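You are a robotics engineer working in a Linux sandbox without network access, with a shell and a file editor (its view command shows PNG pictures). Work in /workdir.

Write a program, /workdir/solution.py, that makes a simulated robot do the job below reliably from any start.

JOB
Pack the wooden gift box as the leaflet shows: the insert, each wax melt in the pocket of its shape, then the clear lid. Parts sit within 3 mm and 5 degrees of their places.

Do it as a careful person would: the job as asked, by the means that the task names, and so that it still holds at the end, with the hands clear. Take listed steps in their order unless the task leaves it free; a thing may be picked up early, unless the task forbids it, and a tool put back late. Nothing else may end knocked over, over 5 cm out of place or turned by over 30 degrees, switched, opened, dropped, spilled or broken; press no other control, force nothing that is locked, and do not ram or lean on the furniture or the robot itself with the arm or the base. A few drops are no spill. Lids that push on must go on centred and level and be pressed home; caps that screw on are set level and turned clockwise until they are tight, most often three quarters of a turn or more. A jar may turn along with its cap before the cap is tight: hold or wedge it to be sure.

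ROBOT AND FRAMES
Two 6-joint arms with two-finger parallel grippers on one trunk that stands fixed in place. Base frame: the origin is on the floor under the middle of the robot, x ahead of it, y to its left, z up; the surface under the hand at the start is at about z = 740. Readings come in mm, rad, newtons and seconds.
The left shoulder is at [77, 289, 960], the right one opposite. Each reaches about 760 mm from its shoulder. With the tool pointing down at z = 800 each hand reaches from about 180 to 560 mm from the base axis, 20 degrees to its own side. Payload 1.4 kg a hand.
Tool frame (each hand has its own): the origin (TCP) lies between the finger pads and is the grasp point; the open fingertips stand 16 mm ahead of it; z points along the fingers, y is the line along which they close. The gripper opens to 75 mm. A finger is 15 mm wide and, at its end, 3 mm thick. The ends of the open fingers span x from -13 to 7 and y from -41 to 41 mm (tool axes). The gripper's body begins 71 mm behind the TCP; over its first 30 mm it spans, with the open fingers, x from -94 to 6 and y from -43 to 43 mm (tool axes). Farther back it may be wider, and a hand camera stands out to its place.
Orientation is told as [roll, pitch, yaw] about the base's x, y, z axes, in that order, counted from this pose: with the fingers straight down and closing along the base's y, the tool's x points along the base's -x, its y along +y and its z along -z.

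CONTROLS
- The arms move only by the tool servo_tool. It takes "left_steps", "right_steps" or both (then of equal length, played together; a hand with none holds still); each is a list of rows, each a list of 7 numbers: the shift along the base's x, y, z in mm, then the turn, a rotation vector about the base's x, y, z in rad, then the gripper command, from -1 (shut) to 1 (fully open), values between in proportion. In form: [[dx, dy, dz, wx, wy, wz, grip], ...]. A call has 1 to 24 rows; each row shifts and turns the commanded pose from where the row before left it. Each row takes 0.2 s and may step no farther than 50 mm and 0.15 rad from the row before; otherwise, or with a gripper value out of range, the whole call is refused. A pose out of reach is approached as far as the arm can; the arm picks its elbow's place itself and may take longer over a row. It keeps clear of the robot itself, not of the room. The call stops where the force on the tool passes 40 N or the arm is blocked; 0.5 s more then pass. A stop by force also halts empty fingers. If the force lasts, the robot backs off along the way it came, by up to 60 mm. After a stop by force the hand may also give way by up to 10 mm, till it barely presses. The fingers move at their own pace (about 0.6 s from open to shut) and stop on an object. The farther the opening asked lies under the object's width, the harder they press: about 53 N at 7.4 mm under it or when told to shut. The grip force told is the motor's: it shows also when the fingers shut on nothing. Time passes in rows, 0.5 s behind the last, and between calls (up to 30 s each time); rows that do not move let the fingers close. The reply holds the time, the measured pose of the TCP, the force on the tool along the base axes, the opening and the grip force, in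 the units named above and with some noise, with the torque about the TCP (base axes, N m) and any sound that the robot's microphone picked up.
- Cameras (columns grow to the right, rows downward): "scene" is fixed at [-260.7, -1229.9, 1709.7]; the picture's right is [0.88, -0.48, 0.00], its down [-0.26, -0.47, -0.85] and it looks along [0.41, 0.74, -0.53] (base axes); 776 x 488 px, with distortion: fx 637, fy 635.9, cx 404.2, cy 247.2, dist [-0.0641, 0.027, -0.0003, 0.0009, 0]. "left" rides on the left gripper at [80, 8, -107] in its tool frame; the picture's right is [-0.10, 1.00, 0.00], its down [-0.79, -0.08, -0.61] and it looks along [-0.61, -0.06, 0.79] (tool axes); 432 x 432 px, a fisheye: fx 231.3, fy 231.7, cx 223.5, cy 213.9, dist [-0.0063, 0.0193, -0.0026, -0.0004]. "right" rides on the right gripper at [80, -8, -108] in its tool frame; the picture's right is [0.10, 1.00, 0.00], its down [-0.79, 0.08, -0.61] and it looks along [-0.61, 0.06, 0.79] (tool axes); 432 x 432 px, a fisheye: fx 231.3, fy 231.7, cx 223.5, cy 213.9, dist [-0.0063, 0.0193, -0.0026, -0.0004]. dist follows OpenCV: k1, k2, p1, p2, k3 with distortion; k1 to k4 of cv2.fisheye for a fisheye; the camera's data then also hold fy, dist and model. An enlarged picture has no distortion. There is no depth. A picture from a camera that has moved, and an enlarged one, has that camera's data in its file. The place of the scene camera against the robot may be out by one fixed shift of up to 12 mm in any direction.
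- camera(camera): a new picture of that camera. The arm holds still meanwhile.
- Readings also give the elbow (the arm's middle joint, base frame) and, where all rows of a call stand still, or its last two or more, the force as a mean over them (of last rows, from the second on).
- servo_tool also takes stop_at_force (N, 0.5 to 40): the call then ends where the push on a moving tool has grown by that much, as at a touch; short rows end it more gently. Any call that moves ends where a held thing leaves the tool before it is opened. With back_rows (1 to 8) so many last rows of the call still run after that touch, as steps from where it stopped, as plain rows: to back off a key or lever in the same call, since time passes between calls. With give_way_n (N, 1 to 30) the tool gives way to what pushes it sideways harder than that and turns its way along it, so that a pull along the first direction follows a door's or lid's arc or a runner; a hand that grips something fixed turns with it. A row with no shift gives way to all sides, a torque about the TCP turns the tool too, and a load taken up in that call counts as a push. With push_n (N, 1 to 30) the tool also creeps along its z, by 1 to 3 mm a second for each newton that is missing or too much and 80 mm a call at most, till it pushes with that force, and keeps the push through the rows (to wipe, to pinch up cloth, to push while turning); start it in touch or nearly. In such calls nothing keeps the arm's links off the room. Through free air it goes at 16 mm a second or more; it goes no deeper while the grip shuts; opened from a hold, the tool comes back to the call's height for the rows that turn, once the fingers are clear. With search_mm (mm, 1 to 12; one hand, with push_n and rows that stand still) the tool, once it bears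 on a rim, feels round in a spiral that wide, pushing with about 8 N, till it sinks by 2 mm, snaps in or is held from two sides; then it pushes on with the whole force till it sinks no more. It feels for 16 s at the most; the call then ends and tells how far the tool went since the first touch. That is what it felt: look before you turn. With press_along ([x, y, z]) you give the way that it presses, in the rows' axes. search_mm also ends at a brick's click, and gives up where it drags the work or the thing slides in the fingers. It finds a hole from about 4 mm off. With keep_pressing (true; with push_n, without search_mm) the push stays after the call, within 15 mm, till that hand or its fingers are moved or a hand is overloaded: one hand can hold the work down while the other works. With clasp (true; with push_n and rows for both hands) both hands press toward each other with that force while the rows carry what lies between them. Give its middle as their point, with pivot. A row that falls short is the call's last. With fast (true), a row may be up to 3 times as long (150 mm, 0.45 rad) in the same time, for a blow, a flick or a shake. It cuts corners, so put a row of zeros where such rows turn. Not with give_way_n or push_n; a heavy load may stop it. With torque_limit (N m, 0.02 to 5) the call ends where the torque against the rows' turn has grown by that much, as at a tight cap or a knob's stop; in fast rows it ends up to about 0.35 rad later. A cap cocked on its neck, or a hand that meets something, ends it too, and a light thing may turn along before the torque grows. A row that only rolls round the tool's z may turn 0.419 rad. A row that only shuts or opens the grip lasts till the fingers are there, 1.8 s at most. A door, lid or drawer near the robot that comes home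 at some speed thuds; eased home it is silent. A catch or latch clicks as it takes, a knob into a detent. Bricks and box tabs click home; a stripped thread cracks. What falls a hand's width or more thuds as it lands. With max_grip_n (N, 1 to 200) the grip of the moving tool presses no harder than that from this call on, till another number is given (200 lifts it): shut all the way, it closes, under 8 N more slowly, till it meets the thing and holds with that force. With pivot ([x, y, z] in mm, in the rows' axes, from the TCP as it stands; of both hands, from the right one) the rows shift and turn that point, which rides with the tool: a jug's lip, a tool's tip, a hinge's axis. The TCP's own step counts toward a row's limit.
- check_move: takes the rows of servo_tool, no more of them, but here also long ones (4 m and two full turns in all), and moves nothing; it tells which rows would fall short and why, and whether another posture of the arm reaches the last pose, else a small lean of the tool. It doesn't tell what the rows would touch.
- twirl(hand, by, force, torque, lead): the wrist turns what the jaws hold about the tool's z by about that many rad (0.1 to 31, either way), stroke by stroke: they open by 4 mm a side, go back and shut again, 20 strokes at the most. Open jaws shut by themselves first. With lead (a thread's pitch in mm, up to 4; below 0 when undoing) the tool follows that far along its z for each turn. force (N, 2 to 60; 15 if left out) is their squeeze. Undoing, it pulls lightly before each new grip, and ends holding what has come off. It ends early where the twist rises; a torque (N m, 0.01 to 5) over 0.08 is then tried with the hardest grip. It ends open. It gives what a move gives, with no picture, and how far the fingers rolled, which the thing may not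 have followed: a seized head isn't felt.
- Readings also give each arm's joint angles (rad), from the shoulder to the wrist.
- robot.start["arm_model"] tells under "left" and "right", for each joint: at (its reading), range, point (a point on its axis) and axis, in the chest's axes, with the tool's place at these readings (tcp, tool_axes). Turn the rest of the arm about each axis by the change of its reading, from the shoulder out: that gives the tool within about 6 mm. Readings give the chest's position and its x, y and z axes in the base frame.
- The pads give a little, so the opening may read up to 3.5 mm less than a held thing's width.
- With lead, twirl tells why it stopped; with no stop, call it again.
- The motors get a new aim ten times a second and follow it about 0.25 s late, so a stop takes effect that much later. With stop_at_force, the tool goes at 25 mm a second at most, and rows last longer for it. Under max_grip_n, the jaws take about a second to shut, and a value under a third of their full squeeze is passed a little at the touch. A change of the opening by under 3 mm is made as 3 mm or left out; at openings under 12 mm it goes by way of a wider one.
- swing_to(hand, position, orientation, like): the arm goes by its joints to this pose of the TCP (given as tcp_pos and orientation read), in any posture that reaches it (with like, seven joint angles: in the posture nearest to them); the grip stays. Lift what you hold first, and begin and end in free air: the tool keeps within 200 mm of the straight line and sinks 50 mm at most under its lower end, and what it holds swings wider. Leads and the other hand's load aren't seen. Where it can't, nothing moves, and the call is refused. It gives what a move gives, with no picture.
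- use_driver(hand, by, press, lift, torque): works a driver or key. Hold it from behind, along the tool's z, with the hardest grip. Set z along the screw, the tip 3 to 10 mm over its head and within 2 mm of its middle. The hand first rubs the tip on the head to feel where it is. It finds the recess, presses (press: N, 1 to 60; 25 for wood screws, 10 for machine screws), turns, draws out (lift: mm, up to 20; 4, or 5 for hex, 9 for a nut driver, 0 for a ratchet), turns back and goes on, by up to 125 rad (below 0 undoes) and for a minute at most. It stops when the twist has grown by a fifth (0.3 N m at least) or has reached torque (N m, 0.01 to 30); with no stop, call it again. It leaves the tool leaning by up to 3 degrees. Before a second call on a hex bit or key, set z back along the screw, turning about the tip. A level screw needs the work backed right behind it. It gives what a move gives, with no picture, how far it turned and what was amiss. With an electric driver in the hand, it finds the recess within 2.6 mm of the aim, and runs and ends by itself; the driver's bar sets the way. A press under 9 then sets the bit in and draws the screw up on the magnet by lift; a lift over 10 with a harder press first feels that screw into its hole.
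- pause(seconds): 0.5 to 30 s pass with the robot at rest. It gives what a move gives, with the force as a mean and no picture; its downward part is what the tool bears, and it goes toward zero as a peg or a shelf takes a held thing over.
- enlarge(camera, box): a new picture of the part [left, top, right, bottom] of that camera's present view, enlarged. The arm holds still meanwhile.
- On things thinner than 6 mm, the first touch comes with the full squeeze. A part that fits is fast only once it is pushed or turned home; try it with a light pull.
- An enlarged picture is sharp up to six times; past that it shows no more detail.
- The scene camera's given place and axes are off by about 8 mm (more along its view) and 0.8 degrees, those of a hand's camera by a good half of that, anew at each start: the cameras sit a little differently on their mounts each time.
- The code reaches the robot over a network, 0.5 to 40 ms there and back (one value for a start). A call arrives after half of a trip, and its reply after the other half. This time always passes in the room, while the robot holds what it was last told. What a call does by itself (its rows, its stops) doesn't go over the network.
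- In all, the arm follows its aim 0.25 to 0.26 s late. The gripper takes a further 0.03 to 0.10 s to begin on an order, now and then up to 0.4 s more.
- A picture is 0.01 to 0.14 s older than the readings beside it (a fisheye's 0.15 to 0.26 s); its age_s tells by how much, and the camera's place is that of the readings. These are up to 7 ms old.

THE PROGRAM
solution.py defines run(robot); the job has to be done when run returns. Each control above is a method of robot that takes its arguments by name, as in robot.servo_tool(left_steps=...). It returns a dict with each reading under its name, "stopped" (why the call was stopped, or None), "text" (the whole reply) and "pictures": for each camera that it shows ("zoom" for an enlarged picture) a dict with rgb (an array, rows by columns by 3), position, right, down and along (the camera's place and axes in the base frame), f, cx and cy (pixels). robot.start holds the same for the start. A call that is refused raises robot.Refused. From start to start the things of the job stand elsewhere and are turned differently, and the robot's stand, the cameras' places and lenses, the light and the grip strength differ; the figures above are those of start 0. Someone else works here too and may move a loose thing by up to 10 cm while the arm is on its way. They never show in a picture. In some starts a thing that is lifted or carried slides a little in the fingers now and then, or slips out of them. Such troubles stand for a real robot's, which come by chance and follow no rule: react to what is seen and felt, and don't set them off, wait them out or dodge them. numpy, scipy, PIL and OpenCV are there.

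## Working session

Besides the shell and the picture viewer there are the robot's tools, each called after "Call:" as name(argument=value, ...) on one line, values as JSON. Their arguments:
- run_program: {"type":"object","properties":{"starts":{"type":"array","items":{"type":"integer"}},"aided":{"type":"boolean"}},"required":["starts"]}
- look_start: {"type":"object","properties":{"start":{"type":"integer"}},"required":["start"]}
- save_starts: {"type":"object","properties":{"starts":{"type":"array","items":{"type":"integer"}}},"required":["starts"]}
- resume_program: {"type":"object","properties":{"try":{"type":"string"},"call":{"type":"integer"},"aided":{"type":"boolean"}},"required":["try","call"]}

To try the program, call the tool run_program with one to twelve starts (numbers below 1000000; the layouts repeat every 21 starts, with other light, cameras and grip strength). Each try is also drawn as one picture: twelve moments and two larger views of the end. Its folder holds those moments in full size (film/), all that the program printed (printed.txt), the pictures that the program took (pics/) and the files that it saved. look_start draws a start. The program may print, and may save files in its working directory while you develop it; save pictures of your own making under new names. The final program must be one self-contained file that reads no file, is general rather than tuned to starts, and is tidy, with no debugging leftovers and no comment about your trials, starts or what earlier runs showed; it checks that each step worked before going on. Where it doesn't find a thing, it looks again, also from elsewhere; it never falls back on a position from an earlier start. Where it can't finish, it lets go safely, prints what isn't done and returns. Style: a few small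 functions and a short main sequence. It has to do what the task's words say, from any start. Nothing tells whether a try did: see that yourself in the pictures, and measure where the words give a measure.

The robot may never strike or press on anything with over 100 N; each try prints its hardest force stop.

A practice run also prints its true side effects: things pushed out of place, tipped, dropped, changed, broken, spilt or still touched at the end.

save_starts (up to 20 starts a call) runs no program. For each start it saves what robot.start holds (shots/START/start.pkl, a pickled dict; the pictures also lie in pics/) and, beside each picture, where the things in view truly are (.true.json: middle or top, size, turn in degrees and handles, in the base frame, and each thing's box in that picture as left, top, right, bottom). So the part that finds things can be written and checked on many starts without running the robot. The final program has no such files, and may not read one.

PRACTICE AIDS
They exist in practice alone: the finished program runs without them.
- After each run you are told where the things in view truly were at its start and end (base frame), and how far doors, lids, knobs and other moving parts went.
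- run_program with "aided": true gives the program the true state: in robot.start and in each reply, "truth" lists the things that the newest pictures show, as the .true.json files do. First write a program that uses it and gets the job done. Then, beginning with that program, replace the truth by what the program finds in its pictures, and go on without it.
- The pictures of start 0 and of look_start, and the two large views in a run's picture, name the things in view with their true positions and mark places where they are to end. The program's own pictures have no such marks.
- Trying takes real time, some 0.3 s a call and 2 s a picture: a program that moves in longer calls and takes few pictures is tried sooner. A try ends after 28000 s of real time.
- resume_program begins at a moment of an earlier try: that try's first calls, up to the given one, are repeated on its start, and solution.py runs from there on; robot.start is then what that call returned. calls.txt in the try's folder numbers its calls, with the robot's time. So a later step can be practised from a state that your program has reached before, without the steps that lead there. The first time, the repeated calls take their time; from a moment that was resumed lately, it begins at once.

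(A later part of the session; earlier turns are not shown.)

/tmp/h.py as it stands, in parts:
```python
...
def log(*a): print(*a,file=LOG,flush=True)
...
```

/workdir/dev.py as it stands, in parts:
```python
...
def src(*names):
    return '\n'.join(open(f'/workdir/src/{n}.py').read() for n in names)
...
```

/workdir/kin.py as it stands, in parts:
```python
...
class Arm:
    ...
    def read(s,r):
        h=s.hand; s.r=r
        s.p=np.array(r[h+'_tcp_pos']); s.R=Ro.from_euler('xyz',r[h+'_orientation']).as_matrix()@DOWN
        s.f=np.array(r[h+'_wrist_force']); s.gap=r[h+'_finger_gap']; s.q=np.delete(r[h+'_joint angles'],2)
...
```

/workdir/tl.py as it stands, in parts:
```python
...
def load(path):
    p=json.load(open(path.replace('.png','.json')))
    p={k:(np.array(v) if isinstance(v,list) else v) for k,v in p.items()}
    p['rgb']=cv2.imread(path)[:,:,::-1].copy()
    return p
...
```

```bash
cd /workdir && cat src/geom.py src/fit.py src/parts.py src/arm.py
```

```text
import itertools

import cv2
import numpy as np
from scipy.spatial.transform import Rotation

# ---------------------------------------------------------------- geometry (mm; poses are 4 x 4)


def unit(v):
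    return v / (np.linalg.norm(v, axis=-1, keepdims=True) + 1e-12)


def pose(at=(0, 0, 0), turn=(0, 0, 0)):
    T = np.eye(4)
    T[:3, :3], T[:3, 3] = Rotation.from_rotvec(turn).as_matrix(), at
    return T


def shift(x=0, y=0, z=0):
    return pose((x, y, z))


def spin(x=0, y=0, z=0):
    return pose(turn=np.radians([x, y, z]))


def inv(T):
    return np.linalg.inv(T)


def apply(T, points):
    return np.asarray(points, float) @ T[:3, :3].T + T[:3, 3]


def rotvec(T):
    return Rotation.from_matrix(T[:3, :3]).as_rotvec()


def angle(T):
    return np.degrees(np.linalg.norm(rotvec(T)))


def yaw_of(T):
    return np.degrees(np.arctan2(T[1, 0], T[0, 0]))


def tilt_of(T):
    return np.degrees(np.arccos(np.clip(T[2, 2], -1, 1)))


def wrap(degrees, period=360):
    return (degrees + period / 2) % period - period / 2


def at_height(points, z):
    return np.c_[points, np.full(len(points), z)]


def rectangle(x, y):
    return np.array([[x, -y], [x, y], [-x, y], [-x, -y]], float)


def regular(n, *radii, start=90):
    a = np.radians(start + np.arange(n * len(radii)) * 360 / (n * len(radii)))
    return np.c_[np.cos(a), np.sin(a)] * np.tile(radii, n)[:, None]


def mirrored(half):
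    """The outline whose right half is given from the bottom up."""
    return np.array(list(half) + [(-x, y) for x, y in half[::-1] if x], float)


def outward(outline):
    return unit(np.roll(outline, -1, 0) - outline) @ [[0, -1], [1, 0]]


def grown(outline, by):
    n = outward(outline)
    m = np.roll(n, 1, 0)
    return outline + by * (n + m) / (1 + (n * m).sum(1))[:, None]


# ---------------------------------------------------------------- edge models and fitting them to a picture


class Model:
    """The edges of a part. A row holds both ends, both faces' normals, the rounding and a colour step."""

    def __init__(self):
        self.edges, self.walls = np.zeros((0, 17)), np.zeros((0, 6))

    def add(self, a, b, first, second, rounding=0, step=(0, 0, 0), crease=0):
        """Step: the colour change on entering the first face. Crease: the weight where both faces show, below 0 if concave."""
        parts = [np.broadcast_to(v, (len(a), k)) for v, k in zip((a, b, first, second, rounding, step, crease), (3, 3, 3, 3, 1, 3, 1))]
        self.edges = np.r_[self.edges, np.concatenate(parts, 1)]

    def ring(self, outline, z, first, second, **rest):
        """Level edges; the faces are given by their slope, 0 facing up, 90 outward and -90 inward."""
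        n = at_height(outward(outline), 0)
        faces = [n * np.sin(s) + [0, 0, np.cos(s)] for s in np.radians([first, second])]
        a = at_height(outline, z)
        self.add(a, np.roll(a, -1, 0), *faces, **rest)

    def line(self, points, out, step, rounding=0, weight=1):
        """A border that always shows. Without a way out it is one side of a wire."""
        points = np.array(points, float)
        self.add(points[:-1], points[1:], out, 0, rounding, step, weight)

    def wall(self, outline, low, high):
        self.walls = np.r_[self.walls, np.c_[outline, np.roll(outline, -1, 0), np.tile([low, high], (len(outline), 1))]]

    def block(self, outline, low, high, rounding, step, crease=1, foot=True):
        core, n = grown(outline, -rounding), at_height(outward(outline), 0)
        self.ring(core, high - rounding, 0, 90, rounding=rounding, step=step, crease=crease)
        if foot:
            self.ring(core, low + rounding, 90, 180, rounding=rounding, step=step)
        convex = np.cross(np.roll(n, 1, 0), n)[:, 2] > 0
        self.add(at_height(core, low + 2)[convex], at_height(core, high - 2)[convex], n[convex], np.roll(n, 1, 0)[convex], rounding, step)
        self.wall(core, low + rounding, high - rounding)

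    def hides(self, points, eye):
        """Whether a wall stands between each point and the eye."""
        if not len(self.walls):
            return np.zeros(len(points), bool)
        ray = eye - points
        side, off = self.walls[:, 2:4] - self.walls[:, :2], self.walls[:, :2] - points[:, None, :2]
        det = ray[:, :1] * side[:, 1] - ray[:, 1:2] * side[:, 0] + 1e-9
        along = (off[..., 0] * side[:, 1] - off[..., 1] * side[:, 0]) / det
        across = (off[..., 0] * ray[:, 1:2] - off[..., 1] * ray[:, :1]) / det
        z = points[:, 2:] + along * ray[:, 2:]
        far = along * np.linalg.norm(ray, axis=1)[:, None] > 0.7
        return (far & (along < 1) & (across >= 0) & (across <= 1) & (z > self.walls[:, 4]) & (z < self.walls[:, 5])).any(1)

    def outline_at(self, index, share, eye):
        """Points of the edges as the eye sees them, the way out of the first face, and their weights."""
        e = self.edges[index]
        point, run = e[:, :3] + share[:, None] * (e[:, 3:6] - e[:, :3]), unit(e[:, 3:6] - e[:, :3])
        sight, first, second = unit(eye - point), e[:, 6:9], e[:, 9:12]
        a, b = (first * sight).sum(1), (second * sight).sum(1)
        both = (a > 0) & (b > 0)
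        out = unit(np.cross(run, sight))
        hint = np.where(both[:, None], (second - first) * np.where(e[:, 16:] < 0, -1, 1), first + second)
        out[(out * hint).sum(1) < 0] *= -1
        point = point + e[:, 12:13] * np.where(both[:, None], unit(first + second), out)
        weight = np.where(both, np.abs(e[:, 16]) * (np.minimum(a, b) > 0.1), (e[:, 16] >= 0) * (np.maximum(a, b) > 0))
        return point, out, np.where(second.any(1), weight, e[:, 16]), both


class View:
    """An undistorted picture with the pose of its camera."""

    def __init__(self, picture, camera):
        self.rgb = picture["rgb"].astype(np.float32)
        self.f, self.centre = picture["f"], np.array([picture["cx"], picture["cy"]])
        self.camera, self.size = camera, np.array(self.rgb.shape[1::-1])
        self.blocked = (self.rgb.max(2) < 8).astype(np.uint8)
        self.blurred = {}

    def pixels(self, points):
        p = apply(inv(self.camera), points)
        return self.f * p[..., :2] / np.maximum(p[..., 2:], 1) + self.centre

    def rays(self, pixels):
        p = (np.atleast_2d(pixels) - self.centre) / self.f
        return unit(at_height(p, 1)) @ self.camera[:3, :3].T

    def colours(self, pixels, blur=0.7):
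        if blur not in self.blurred:
            self.blurred[blur] = cv2.GaussianBlur(self.rgb, (0, 0), blur)
        pixels = pixels.astype(np.float32)
        return cv2.remap(self.blurred[blur], pixels[..., 0], pixels[..., 1], cv2.INTER_LINEAR, borderMode=cv2.BORDER_REPLICATE)

    def shows(self, pixels, margin=4):
        x, y = np.clip(np.round(pixels), 0, self.size - 1).astype(int).T
        return ((pixels > margin) & (pixels < self.size - margin)).all(1) & (self.blocked[y, x] == 0)


def samples(view, model, T, others=(), spacing=5):
    """Visible points along the model's edges: where they lie, their pixels and normals, and what to expect there."""
    e, eye = model.edges, apply(inv(T), view.camera[:3, 3])
    ends = np.clip([view.pixels(apply(T, e[:, k:k + 3])) for k in (0, 3)], -3000, 3000)
    count = np.round(np.linalg.norm(ends[1] - ends[0], axis=1) / spacing).astype(int).clip(1, 200)
    index = np.repeat(np.arange(len(e)), count)
    share = (np.arange(len(index)) - np.repeat(np.cumsum(count) - count, count) + 0.5) / count[index]
    point, out, weight, both = model.outline_at(index, share, eye)
    world = apply(T, point)
    pixel = view.pixels(world)
    keep = (weight > 0) & view.shows(pixel) & (apply(inv(view.camera), world)[:, 2] > 20)
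    for other, U in [(model, T), *others]:
        keep[keep] = ~other.hides(apply(inv(U), world[keep]), apply(inv(U), view.camera[:3, 3]))
    index, share, point, out, weight, both, pixel = (v[keep] for v in (index, share, point, out, weight, both, pixel))
    normal = unit(view.pixels(apply(T, point + 0.1 * unit(e[index, 3:6] - e[index, :3]))) - pixel) @ [[0, -1], [1, 0]]
    normal *= np.sign(((view.pixels(apply(T, point + 0.1 * out)) - pixel) * normal).sum(1))[:, None]
    return dict(index=index, share=share, point=point, pixel=pixel, normal=normal, weight=weight, step=unit(e[index, 13:16]), both=both)


def response(change, step):
    """The strength of a colour change across an edge; nothing where it goes against the expected step."""
    size, agree = np.linalg.norm(change, axis=-1), -(change * step).sum(-1)
    return np.where(np.abs(step).sum(-1) > 0, np.minimum(size, 2 * agree).clip(0), size)


def find_edges(view, s, reach):
    """For each sample, how far off the picture's edge lies (pixels) and how much that can be trusted."""
    t = np.arange(-np.ceil(reach) - 1.5, np.ceil(reach) + 1.6, 0.5 if reach < 8 else 1)
    line = s["pixel"][:, None] + t[:, None] * s["normal"][:, None]
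    along = (s["normal"] @ [[0, -1], [1, 0]])[:, None]
    profile = sum(view.colours(line + k * along, 0.7 if reach < 8 else 1.2) for k in (-1.5, 0, 1.5)) / 3
    strength = response(np.gradient(profile, t, axis=1), s["step"][:, None])
    mid = strength[:, 1:-1]
    peak = (mid >= strength[:, :-2]) & (mid > strength[:, 2:])
    best = (peak * np.sqrt(mid) * np.exp(-(t[1:-1] / reach) ** 2)).argmax(1)
    row = np.arange(len(best))
    a, b, c = (strength[row, best + k] for k in range(3))
    offset = t[best + 1] + (t[1] - t[0]) * np.clip(0.5 * (a - c) / (a - 2 * b + c - 1e-6), -1, 1)
    contrast = b / (profile.mean((1, 2)) + 30)
    return offset, peak[row, best] * np.clip(contrast / 0.03 - 0.3, 0, 1)


def fit(view, model, T, slack, others=(), reaches=(12, 9, 6, 4, 3, 2, 2)):
    """Refine the pose T; slack is its expected error (about and along the model's axes). Also gives the share of edges found."""
    start, prior = T, 1 / np.r_[np.radians(slack[:3]), slack[3:]] ** 2
    found = 0
    for reach in reaches:
        s = samples(view, model, T, others)
        if len(s["point"]) < 12:
            return start, 0
        offset, trust = find_edges(view, s, reach)
        aim = s["pixel"] + offset[:, None] * s["normal"]
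        for _ in range(4):
            C = inv(view.camera) @ T
            p = apply(C, s["point"])
            miss = ((aim - view.pixels(apply(T, s["point"]))) * s["normal"]).sum(1)
            slope = np.c_[s["normal"], -(s["normal"] * p[:, :2]).sum(1) / p[:, 2]] * view.f / p[:, 2:] @ C[:3, :3]
            J = np.c_[np.cross(s["point"], slope), slope]
            w = s["weight"] * trust / (1 + (3 * miss / reach) ** 2) ** 2 / reach ** 2
            D = inv(start) @ T
            move = np.linalg.solve(J.T * w @ J + np.diag(prior), J.T * w @ miss - prior * np.r_[rotvec(D), D[:3, 3]])
            T = T @ pose(move[3:], move[:3])
        found = np.average((trust > 0.3) & (np.abs(miss) < 1.3), weights=s["weight"])
    return T, found


def slide(view, model, poses, reach, others=()):
    """The pose that matches best when each of the poses is slid across the picture by up to reach pixels."""
    blur = max(1.5, round(reach / 25))
    view.colours(np.zeros((1, 1, 2)), blur)
    image = view.blurred[blur]
    level = (image.mean(2, keepdims=True) + 30) / blur
    dy, dx = (g / level * (view.blocked == 0)[..., None] for g in np.gradient(image, axis=(0, 1)))
    span = np.arange(-reach, reach + 1, blur * 1.3)
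    moves = np.stack(np.meshgrid(span, span), -1).reshape(-1, 2)
    best = -1, poses[0]
    for T in poses:
        s = samples(view, model, T, others, 9)
        s = {k: v[::len(v) // 250 + 1] for k, v in s.items()}
        if len(s["point"]) < 12:
            continue
        x, y = np.clip(np.round(s["pixel"] + moves[:, None]), 0, view.size - 1).astype(int).transpose(2, 0, 1)
        change = dx[y, x] * s["normal"][:, :1] + dy[y, x] * s["normal"][:, 1:]
        score = np.minimum(response(change, s["step"]), 0.12) @ s["weight"] / s["weight"].sum()
        if score.max() > best[0]:
            middle = s["pixel"].mean(0)
            eye, (a, b) = view.camera[:3, 3], view.rays([middle, middle + moves[score.argmax()]])
            best = score.max(), pose(eye, np.cross(a, b)) @ pose(-eye) @ T
    return best[1]


# ---------------------------------------------------------------- the parts (each has its origin in the middle of its foot)

TABLE = 740
BRIGHT, WOOD, GOLD, RED = (1, 1, 1), (1, 0, -1), (1, 0.7, -1.7), (2, -1.3, -0.7)
FLOOR, RIM = 6, 18  # heights of the box
PLATE, POCKET, RIB = 12, 4, 28  # heights of the insert
MELT = 22
POCKETS = {  # in the leaflet's order: place in the insert, outline, colour of the melt
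    "star": ((62, 32), regular(5, 22.26, 12.87), (225, 195, 30)),
    "hexagon": ((0, 32), regular(6, 20.62, start=0), (215, 130, 45)),
    "heart": ((-62, 32), mirrored([(0, -19.25), (12.88, -6.5), (19.01, 3.85), (17.34, 12.69), (7.94, 18.02), (3.62, 16.57), (0, 12.85)]), (225, 130, 170)),
    "triangle": ((62, -32), mirrored([(16.7, -13.7), (20.29, -7.32), (3.8, 21.26)]), (150, 100, 215)),
    "square": ((0, -32), rectangle(17.52, 17.52), (100, 170, 100)),
    "drop": ((-62, -32), mirrored([(4.57, -18.81), (12.15, -13.65), (15.49, -5.13), (13.47, 3.69), (0, 23.69)]), (100, 160, 225)),
}


def melt_outline(name):
    if name == "square":
        return mirrored([(14, -16.5), (16.5, -14), (16.5, 14), (14, 16.5)])
    return grown(POCKETS[name][1], -1)


def melt_model(name):
    model, colour = Model(), np.array(POCKETS[name][2], float)
    model.block(melt_outline(name), 0, MELT, 0.9, colour - colour.mean(), 0.7)
    return model


def insert_model():
    model = Model()
    model.block(rectangle(95, 62), 0, PLATE, 0.8, BRIGHT, 0.3, foot=False)
    model.ring(rectangle(95, 62), 1, 90, 180, step=BRIGHT)
    model.block(rectangle(40, 2), PLATE - 1, RIB - 0.3, 1, (0, 0, 0), 0.3, foot=False)
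    for place, outline, _ in POCKETS.values():
        low, high = outline + place, grown(outline, 1) + place
        model.ring(high, PLATE, 0, -48, step=BRIGHT)
        model.ring(low, PLATE - 1.15, -48, -90, step=BRIGHT, crease=1)
        model.ring(low, POCKET + 0.3, -90, 0, step=BRIGHT, crease=-0.6)
        model.wall(low, POCKET, PLATE - 1)
        model.wall(high, PLATE - 1, PLATE)
    return model


def box_model():
    model, base = Model(), rectangle(106, 73)
    model.block(base, 0, FLOOR - 0.3, 0.3, WOOD, 0)
    model.ring(grown(base, -3.9), RIM - 2, 45, 90, step=WOOD, crease=1)
    model.ring(grown(base, -5.9), RIM, 0, 45)
    model.ring(grown(base, -9.9), RIM - 1.5, -45, -90, step=WOOD, crease=1)
    model.ring(grown(base, -9.9), FLOOR, -90, 0, crease=-0.3)
    for inset, high in ((3.9, RIM - 2), (5.9, RIM), (8.4, RIM), (9.9, RIM - 1.5)):
        model.wall(grown(base, -inset), 0, high)
    return model


# ---------------------------------------------------------------- the arms

SIDE = {"left": 1, "right": -1}
UPPER, FORE, WRIST, HAND, CRANK = 264, np.hypot(245, 60), 74, 166.3, 44
DOWN = spin(y=180)


def tool_pose(side, q):
    """Joints: base, shoulder, elbow, wrist pitch, wrist yaw, roll."""
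    q = np.degrees(q)
    return (shift(60, 300 * SIDE[side], 960) @ spin(z=q[0]) @ shift(20) @ spin(y=q[1]) @ shift(z=UPPER) @ spin(y=q[2] - 90)
            @ shift(245, 0, 60) @ spin(y=q[3]) @ shift(WRIST) @ spin(z=q[4]) @ spin(x=q[5]) @ shift(HAND, 0, -CRANK) @ spin(y=90))


def joints(side, T):
    """The joints for tool poses (any number of them), and how far the arm is stretched."""
    x, z = T[..., :3, 0], T[..., :3, 2]
    w = T[..., :3, 3] - HAND * z - CRANK * x - [60, 300 * SIDE[side], 960]
    base = np.arctan2(w[..., 1], w[..., 0])
    c, s = np.cos(base), np.sin(base)
    pitch = np.arctan2(-z[..., 2], z[..., 0] * c + z[..., 1] * s)
    yaw = np.arcsin(np.clip(z[..., 1] * c - z[..., 0] * s, -1, 1))
    under = -np.stack([np.sin(pitch) * c, np.sin(pitch) * s, np.cos(pitch)], -1)
    roll = np.arctan2((x * np.cross(z, under)).sum(-1), (x * under).sum(-1))
    out, up = np.hypot(w[..., 0], w[..., 1]) - 20 - WRIST * np.cos(pitch), w[..., 2] + WRIST * np.sin(pitch)
    stretch = np.hypot(out, up)
    shoulder = np.arctan2(out, up) - np.arccos(np.clip((UPPER ** 2 + stretch ** 2 - FORE ** 2) / (2 * UPPER * stretch), -1, 1))
    elbow = np.arccos(np.clip((stretch ** 2 - UPPER ** 2 - FORE ** 2) / (2 * UPPER * FORE), -1, 1)) + np.arctan2(60, 245)
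    return np.stack([base, shoulder, elbow, pitch - shoulder - elbow + np.pi / 2, yaw, roll], -1), stretch
```

```bash
cd /workdir && cat dev.py tl.py; cat /tmp/h.py /tmp/e.py /tmp/ba.py
```

```text
import json, glob, pickle, sys
import numpy as np, cv2
np.set_printoptions(precision=2,suppress=True,linewidth=200)
from tl import load, save, grid, proj
def src(*names):
    return '\n'.join(open(f'/workdir/src/{n}.py').read() for n in names)
def campose(p):
    from scipy.spatial.transform import Rotation
    T=np.eye(4); T[:3,:3]=Rotation.from_matrix(np.c_[p['right'],p['down'],p['along']]).as_matrix(); T[:3,3]=p['position']; return T
def draw(G,view,items,k=2,reach=2):
    im=cv2.resize(view.rgb,None,fx=k,fy=k,interpolation=cv2.INTER_CUBIC).clip(0,255).astype(np.uint8)
    im[cv2.resize(view.blocked,None,fx=k,fy=k,interpolation=cv2.INTER_NEAREST)>0,2]=110
    for it in items:
        s=G['samples'](view,*it)
        if not len(s['pixel']): continue
        o,t=G['find_edges'](view,s,reach)
        for p,a,b in zip(s['pixel'],o,t):
            cv2.circle(im,tuple(int(v) for v in np.round(((p+.5)*k-.5)*16)),14,(0,255,0) if b>.3 and abs(a)<1.3 else (255,0,0),-1,cv2.LINE_AA,4)
    return im
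import numpy as np, cv2, json, glob, ast
def load(path):
    p=json.load(open(path.replace('.png','.json')))
    p={k:(np.array(v) if isinstance(v,list) else v) for k,v in p.items()}
    p['rgb']=cv2.imread(path)[:,:,::-1].copy()
    return p
def Rz(a):
    c,s=np.cos(a),np.sin(a); return np.array([[c,-s,0],[s,c,0],[0,0,1]])
def proj(p,P):
    d=np.asarray(P,float)-p['position']
    x,y,z=d@p['right'],d@p['down'],d@p['along']
    m=p.get('model'); k=p.get('dist')
    if m=='fisheye':
        r=np.hypot(x,y)+1e-12; t=np.arctan2(r,z); s=t*(1+k[0]*t**2+k[1]*t**4+k[2]*t**6+k[3]*t**8)/r; u,v=x*s,y*s
    else:
        u,v=x/z,y/z
        if m=='radial':
            r2=u*u+v*v; s=1+k[0]*r2+k[1]*r2*r2
            u,v=u*s+2*k[2]*u*v+k[3]*(r2+2*u*u),v*s+k[2]*(r2+2*v*v)+2*k[3]*u*v
    return np.stack([p['f']*u+p['cx'],p.get('fy',p['f'])*v+p['cy']],-1)
def rect(p,c,yaw,w,h,res):
    xs=(np.arange(int(w/res))+.5)*res-w/2; ys=h/2-(np.arange(int(h/res))+.5)*res
    X,Y=np.meshgrid(xs,ys); P=np.stack([X,Y,0*X],-1)@Rz(np.radians(yaw)).T+c
    uv=proj(p,P).astype(np.float32)
    return cv2.remap(p['rgb'],uv[...,0],uv[...,1],cv2.INTER_CUBIC)
def save(name,im): cv2.imwrite('/workdir/v/'+name+'.png',np.ascontiguousarray(im[:,:,::-1]))
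def grid(ims,n):
    h=max(i.shape[0] for i in ims); w=max(i.shape[1] for i in ims)
    ims=[np.pad(i,((0,h-i.shape[0]),(0,w-i.shape[1]),(0,0))) for i in ims]
    while len(ims)%n: ims.append(0*ims[0])
    return np.vstack([np.hstack(ims[i:i+n]) for i in range(0,len(ims),n)])
np.set_printoptions(precision=2,suppress=True,linewidth=200)
LOG=open('log.txt','w')
def log(*a): print(*a,file=LOG,flush=True)
import pickle
def campose(p):
    T=np.eye(4); T[:3,:3]=Rotation.from_matrix(np.c_[p['right'],p['down'],p['along']]).as_matrix(); T[:3,3]=p['position']; return T
def TP(x,y,z,head=0,lean=0): return shift(x,y,z)@spin(z=head)@spin(y=-lean)@DOWN
class H:
    def __init__(s,robot,side):
        s.robot,s.side=robot,side; s.take(robot.start); s.cmd=s.read.copy(); s.g=1
        s.lens=robot.start['pictures'][side]; s.mount=inv(s.read)@campose(s.lens)
    def take(s,r):
        s.r=r; T=np.eye(4); T[:3,:3]=Rotation.from_euler('xyz',r[s.side+'_orientation']).as_matrix(); T=T@DOWN; T[:3,3]=r[s.side+'_tcp_pos']; s.read=T
        s.q=joints(s.side,T)[0]; s.gap=r[s.side+'_finger_gap']; s.f=np.array(r[s.side+'_wrist_force'])
    def send(s,T,step=30,hold=0,**k):
        d=T[:3,3]-s.cmd[:3,3]; w=rotvec(T@inv(s.cmd)); n=int(max(1,np.ceil(np.linalg.norm(d)/step),np.ceil(np.linalg.norm(w)/.13)))
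        rows=[[*map(float,d/n),*map(float,w/n),s.g]]*n+[[0,0,0,0,0,0,s.g]]*hold
        for i in range(0,len(rows),24):
            r=s.robot.servo_tool(**{s.side+'_steps':rows[i:i+24]},**k); s.take(r)
            if r['stopped']: s.cmd=s.read.copy(); log('STOP',r['stopped']); return r['stopped']
        s.cmd=T
    def zoom(s,box):
        return s.robot.enlarge(camera=s.side,box=box)['pictures']['zoom']
def run(robot):
    L,A=H(robot,'left'),H(robot,'right'); D=[]; J=[]
    def shot(h,tag,box=[70,0,370,260]):
        D.append((tag,h.side,h.read.copy(),h.cmd.copy(),h.gap,h.zoom(box),h.mount))
    for h in (L,A):
        shot(h,'fing',[130,120,320,260])
    for g in(0,-.6):
        A.g=g; A.send(A.cmd,hold=4); shot(A,'fing',[130,120,320,260])
    A.g=1
    t=[t for t in robot.start['truth'] if 'insert' in t['name']][0]; x,y,_=t['centre']
    L.send(TP(300,400,950))
    A.send(TP(x-20,y,900,0,20))
    for hd,ln,z in[(0,15,830),(40,15,830),(-40,15,830),(-80,10,830),(80,10,830),(0,40,830),(50,35,830),(-40,35,830),(10,25,880),(20,40,800)]:
        A.send(TP(x+25*np.cos(np.radians(hd)),y+25*np.sin(np.radians(hd)),z,hd,ln),hold=2); shot(A,'pose')
    c0=joints('right',A.cmd)[0]
    for j,st in enumerate([.003,.004,.006,.008,.012,.015]):
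        c=c0.copy()
        for k in [1,2,3,4,5,6,4,3,2,1,0,-1,-2,-3,-4,-5,-6,-4,-2,0]:
            c[j]=c0[j]+k*st; A.send(tool_pose('right',c)); J.append((j,k,c.copy(),A.q.copy()))
            if k in(6,0,-3,-6): shot(A,f'j{j} {k}')
    pickle.dump((D,J,t),open('data.pkl','wb'))
import sys; sys.path.insert(0,'/workdir')
from dev import *
exec(src('geom','fit'))
from scipy.optimize import least_squares
def ba(build,par,free,obs,rounds=(4,3,2,2),rigid=None):
    """obs: list of [view, T]"""
    keys=[(k,i) for k in free for i in range(np.size(par[k])) if not(np.ndim(par[k])==2 and np.ravel(par[k])[i]==0)]
    def un(x):
        p={k:np.array(v,float) for k,v in par.items()}
        for (k,i),v in zip(keys,x): p[k].reshape(-1)[i]=v
        return p
    x=np.array([np.ravel(par[k])[i] for k,i in keys],float); x00=x.copy()
    for reach in rounds:
        m=build(un(x)); D=[]
        for v,T in obs:
            s=samples(v,m,T); o,t=find_edges(v,s,reach); s['aim']=s['pixel']+o[:,None]*s['normal']; s['w']=t*s['weight']; D.append(s)
        def res(m,j,T):
            v=obs[j][0]; s=D[j]
            p=m.outline_at(s['index'],s['share'],apply(inv(T),v.camera[:3,3]))[0]
            return ((s['aim']-v.pixels(apply(T,p)))*s['normal']).sum(1)
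        for it in range(3):
            m=build(un(x)); r0=[res(m,j,o[1]) for j,o in enumerate(obs)]; r=np.concatenate(r0); off=np.r_[0,np.cumsum([len(a) for a in r0])]
            J=np.zeros((len(r),len(x)+6*len(obs)))
            for i in range(len(x)):
                y=x.copy(); y[i]+=1e-3; mm=build(un(y)); J[:,i]=(np.concatenate([res(mm,j,o[1]) for j,o in enumerate(obs)])-r)/1e-3
            for j,o in enumerate(obs):
                for i in range(6):
                    d=np.zeros(6); d[i]=1e-4 if i<3 else 1e-3
                    J[off[j]:off[j+1],len(x)+6*j+i]=(res(m,j,o[1]@pose(d[3:],d[:3]))-r0[j])/d[i]
            J[np.abs(J)>3000]=0
            w=np.concatenate([s['w'] for s in D])/(1+(2.5*r/reach)**2)**2
            pr=np.r_[np.full(len(x),.3),np.tile([300,300,300,.01,.01,.01],len(obs))]
            H=J.T*w@J+np.diag(pr)
            d=-np.linalg.solve(H,J.T*w@r+pr*np.r_[x-x00,np.zeros(6*len(obs))]); x=x+d[:len(x)]
            for j,o in enumerate(obs):
                e=d[len(x)+6*j:][:6]; o[1]=o[1]@pose(e[3:],e[:3])
    print('rms',np.sqrt(np.average(r**2,weights=w)),'inl',w.mean())
    return un(x)
def V(f):
    p=load(f); return View(p,campose(p))
def Z(run,n): return V(f'/workdir/runs/{run}/pics/{n:03d}_zoom.png')
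```

```bash
cd /workdir && mkdir -p tools && cp /tmp/ba.py /tmp/h.py tools/ && cat > /tmp/a1.py <<'EOF'
import sys; sys.path.insert(0,'/workdir')
from dev import *
exec(src('geom','fit','parts','arm'))
np.set_printoptions(precision=1)
for run in ('008_start13','008_start16'):
    D,J,t=pickle.load(open(f'/workdir/runs/{run}/data.pkl','rb'))
    print(run,t)
    print(open(f'/workdir/runs/{run}/log.txt').read())
    for j in range(6):
        rows=[r for r in J if r[0]==j]
        print(j,' '.join('%d:%.1f'%(k,1000*(c[j]-q[j])) for _,k,c,q in rows))
    print('lags all', np.round(1000*np.array([c-q for _,k,c,q in J])[::10],1))
EOF
python3 /tmp/a1.py
```

```text
008_start13 {'name': 'cream box insert', 'centre': [493.0, -232.0, 754.0], 'size': [190.0, 124.0, 28.0], 'yaw': -5.0, 'tilt': 0, 'foot_top_z': [740.0, 768.0]}

0 1:1.2 2:3.3 3:4.0 4:4.2 5:4.1 6:7.0 4:2.2 3:0.7 2:0.4 1:-1.6 0:-4.3 -1:-5.1 -2:-4.6 -3:-4.7 -4:-4.9 -5:-3.9 -6:-4.8 -4:-1.6 -2:1.3 0:6.0
1 1:13.1 2:16.6 3:20.3 4:19.9 5:21.0 6:20.8 4:11.2 3:7.2 2:3.2 1:-0.0 0:-3.9 -1:-7.7 -2:-11.7 -3:-15.0 -4:-18.7 -5:-22.4 -6:-26.2 -4:-18.4 -2:-10.6 0:-3.2
2 1:-2.6 2:3.9 3:6.4 4:3.4 5:5.4 6:-3.0 4:-14.8 3:-20.6 2:-25.8 1:-26.1 0:-18.6 -1:-24.3 -2:-17.3 -3:-22.8 -4:-16.2 -5:-23.9 -6:-23.2 -4:-9.7 -2:1.6 0:2.3
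3 1:13.0 2:16.7 3:21.0 4:28.5 5:21.5 6:26.8 4:7.6 3:0.2 2:-8.2 1:-13.0 0:-14.2 -1:-10.4 -2:-7.8 -3:-13.5 -4:-18.1 -5:-14.2 -6:-9.0 -4:9.9 -2:24.1 0:25.8
4 1:13.7 2:15.7 3:12.8 4:10.4 5:10.8 6:11.9 4:-9.0 3:-12.6 2:-13.4 1:-15.6 0:-16.2 -1:-14.0 -2:-17.3 -3:-16.2 -4:-16.6 -5:-19.3 -6:-18.9 -4:6.2 -2:17.0 0:17.7
5 1:11.9 2:12.9 3:14.8 4:16.6 5:10.5 6:16.6 4:-13.2 3:-11.5 2:-10.1 1:-10.7 0:-9.1 -1:-10.0 -2:-10.3 -3:-9.3 -4:-9.8 -5:-11.2 -6:-11.2 -4:12.2 -2:18.6 0:17.7
lags all [[  1.2  11.4  -2.3  -5.5  11.   -5.8]
 [ -4.3  10.6  -7.1   0.3   5.3  -3.9]
 [  5.1  13.1  -6.6   0.3   5.5  -2.7]
 [  5.8  -3.9  -9.1   3.5   5.6  -3.5]
 [  4.3  -2.7  -2.6   2.8   5.2  -3.3]
 [  4.4  -4.3 -18.6   0.5   6.9  -4.5]
 [  4.6  -1.9  -0.3  13.    5.5  -3.8]
 [  4.2  -2.4  -2.1 -14.2   5.1  -3.6]
 [  3.7  -1.8  -3.7  12.8  13.7  -2.1]
 [  4.   -0.9  -4.8  12.  -16.2  -3.2]
 [  3.7  -1.8  -4.6  10.3  11.7  11.9]
 [  5.7  -1.5  -5.3   9.5   5.   -9.1]]
008_start16 {'name': 'cream box insert', 'centre': [463.0, -106.0, 754.0], 'size': [190.0, 124.0, 28.0], 'yaw': -5.0, 'tilt': 0, 'foot_top_z': [740.0, 768.0]}

0 1:3.0 2:4.9 3:8.2 4:5.6 5:8.5 6:6.9 4:3.6 3:2.2 2:1.2 1:-1.4 0:-3.2 -1:-4.3 -2:-4.7 -3:-3.9 -4:-5.0 -5:-7.1 -6:-6.6 -4:-2.1 -2:0.4 0:5.2
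1 1:7.1 2:10.6 3:14.4 4:18.3 5:22.0 6:25.7 4:18.0 3:14.3 2:10.2 1:6.4 0:2.4 -1:-1.3 -2:-5.0 -3:-7.6 -4:-11.3 -5:-15.5 -6:-18.8 -4:-11.3 -2:-3.9 0:3.4
2 1:2.9 2:6.5 3:-1.4 4:3.4 5:6.8 6:-0.9 4:-12.9 3:-17.9 2:-18.4 1:-21.2 0:-21.4 -1:-17.5 -2:-17.6 -3:-18.4 -4:-21.0 -5:-15.3 -6:-17.5 -4:-3.5 -2:7.9 0:0.4
3 1:5.5 2:12.4 3:20.5 4:22.3 5:21.0 6:21.9 4:6.9 3:-1.2 2:-9.7 1:-11.2 0:-19.3 -1:-22.3 -2:-18.2 -3:-20.0 -4:-17.8 -5:-23.3 -6:-13.9 -4:4.3 -2:17.8 0:20.1
4 1:10.4 2:14.8 3:11.3 4:16.6 5:13.4 6:15.6 4:-7.1 3:-11.5 2:-18.1 1:-11.7 0:-17.4 -1:-10.3 -2:-14.4 -3:-18.8 -4:-12.1 -5:-16.6 -6:-11.3 -4:9.7 -2:10.9 0:19.4
5 1:11.4 2:14.8 3:14.4 4:17.0 5:16.5 6:15.0 4:-11.3 3:-9.6 2:-5.9 1:-10.3 0:-4.4 -1:-10.8 -2:-9.2 -3:-12.4 -4:-10.9 -5:-7.3 -6:-12.9 -4:13.7 -2:13.7 0:16.5
lags all [[  3.    3.    0.6 -11.4   7.6  -4.4]
 [ -3.2   3.1  -1.4  -9.    1.3   0.8]
 [  5.4   7.1  -3.1  -6.3   2.    1.3]
 [  4.5   2.4  -2.9  -6.8   1.5   2.9]
 [  3.2   3.3   2.9  -5.6   2.5   2. ]
 [  3.4   3.6 -21.4  -3.6   1.8   2.6]
 [  2.8   3.6  -1.4   5.5   2.2   2.1]
 [  2.9   3.1  -0.  -19.3   0.5   2.6]
 [  2.8   3.7  -1.3   7.7  10.4   1.3]
 [  3.2   2.6  -1.6   7.3 -17.4   3. ]
 [  1.8   3.4  -1.8   4.6   8.   11.4]
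 [  3.7   2.9  -2.6   6.4   2.7  -4.4]]
```

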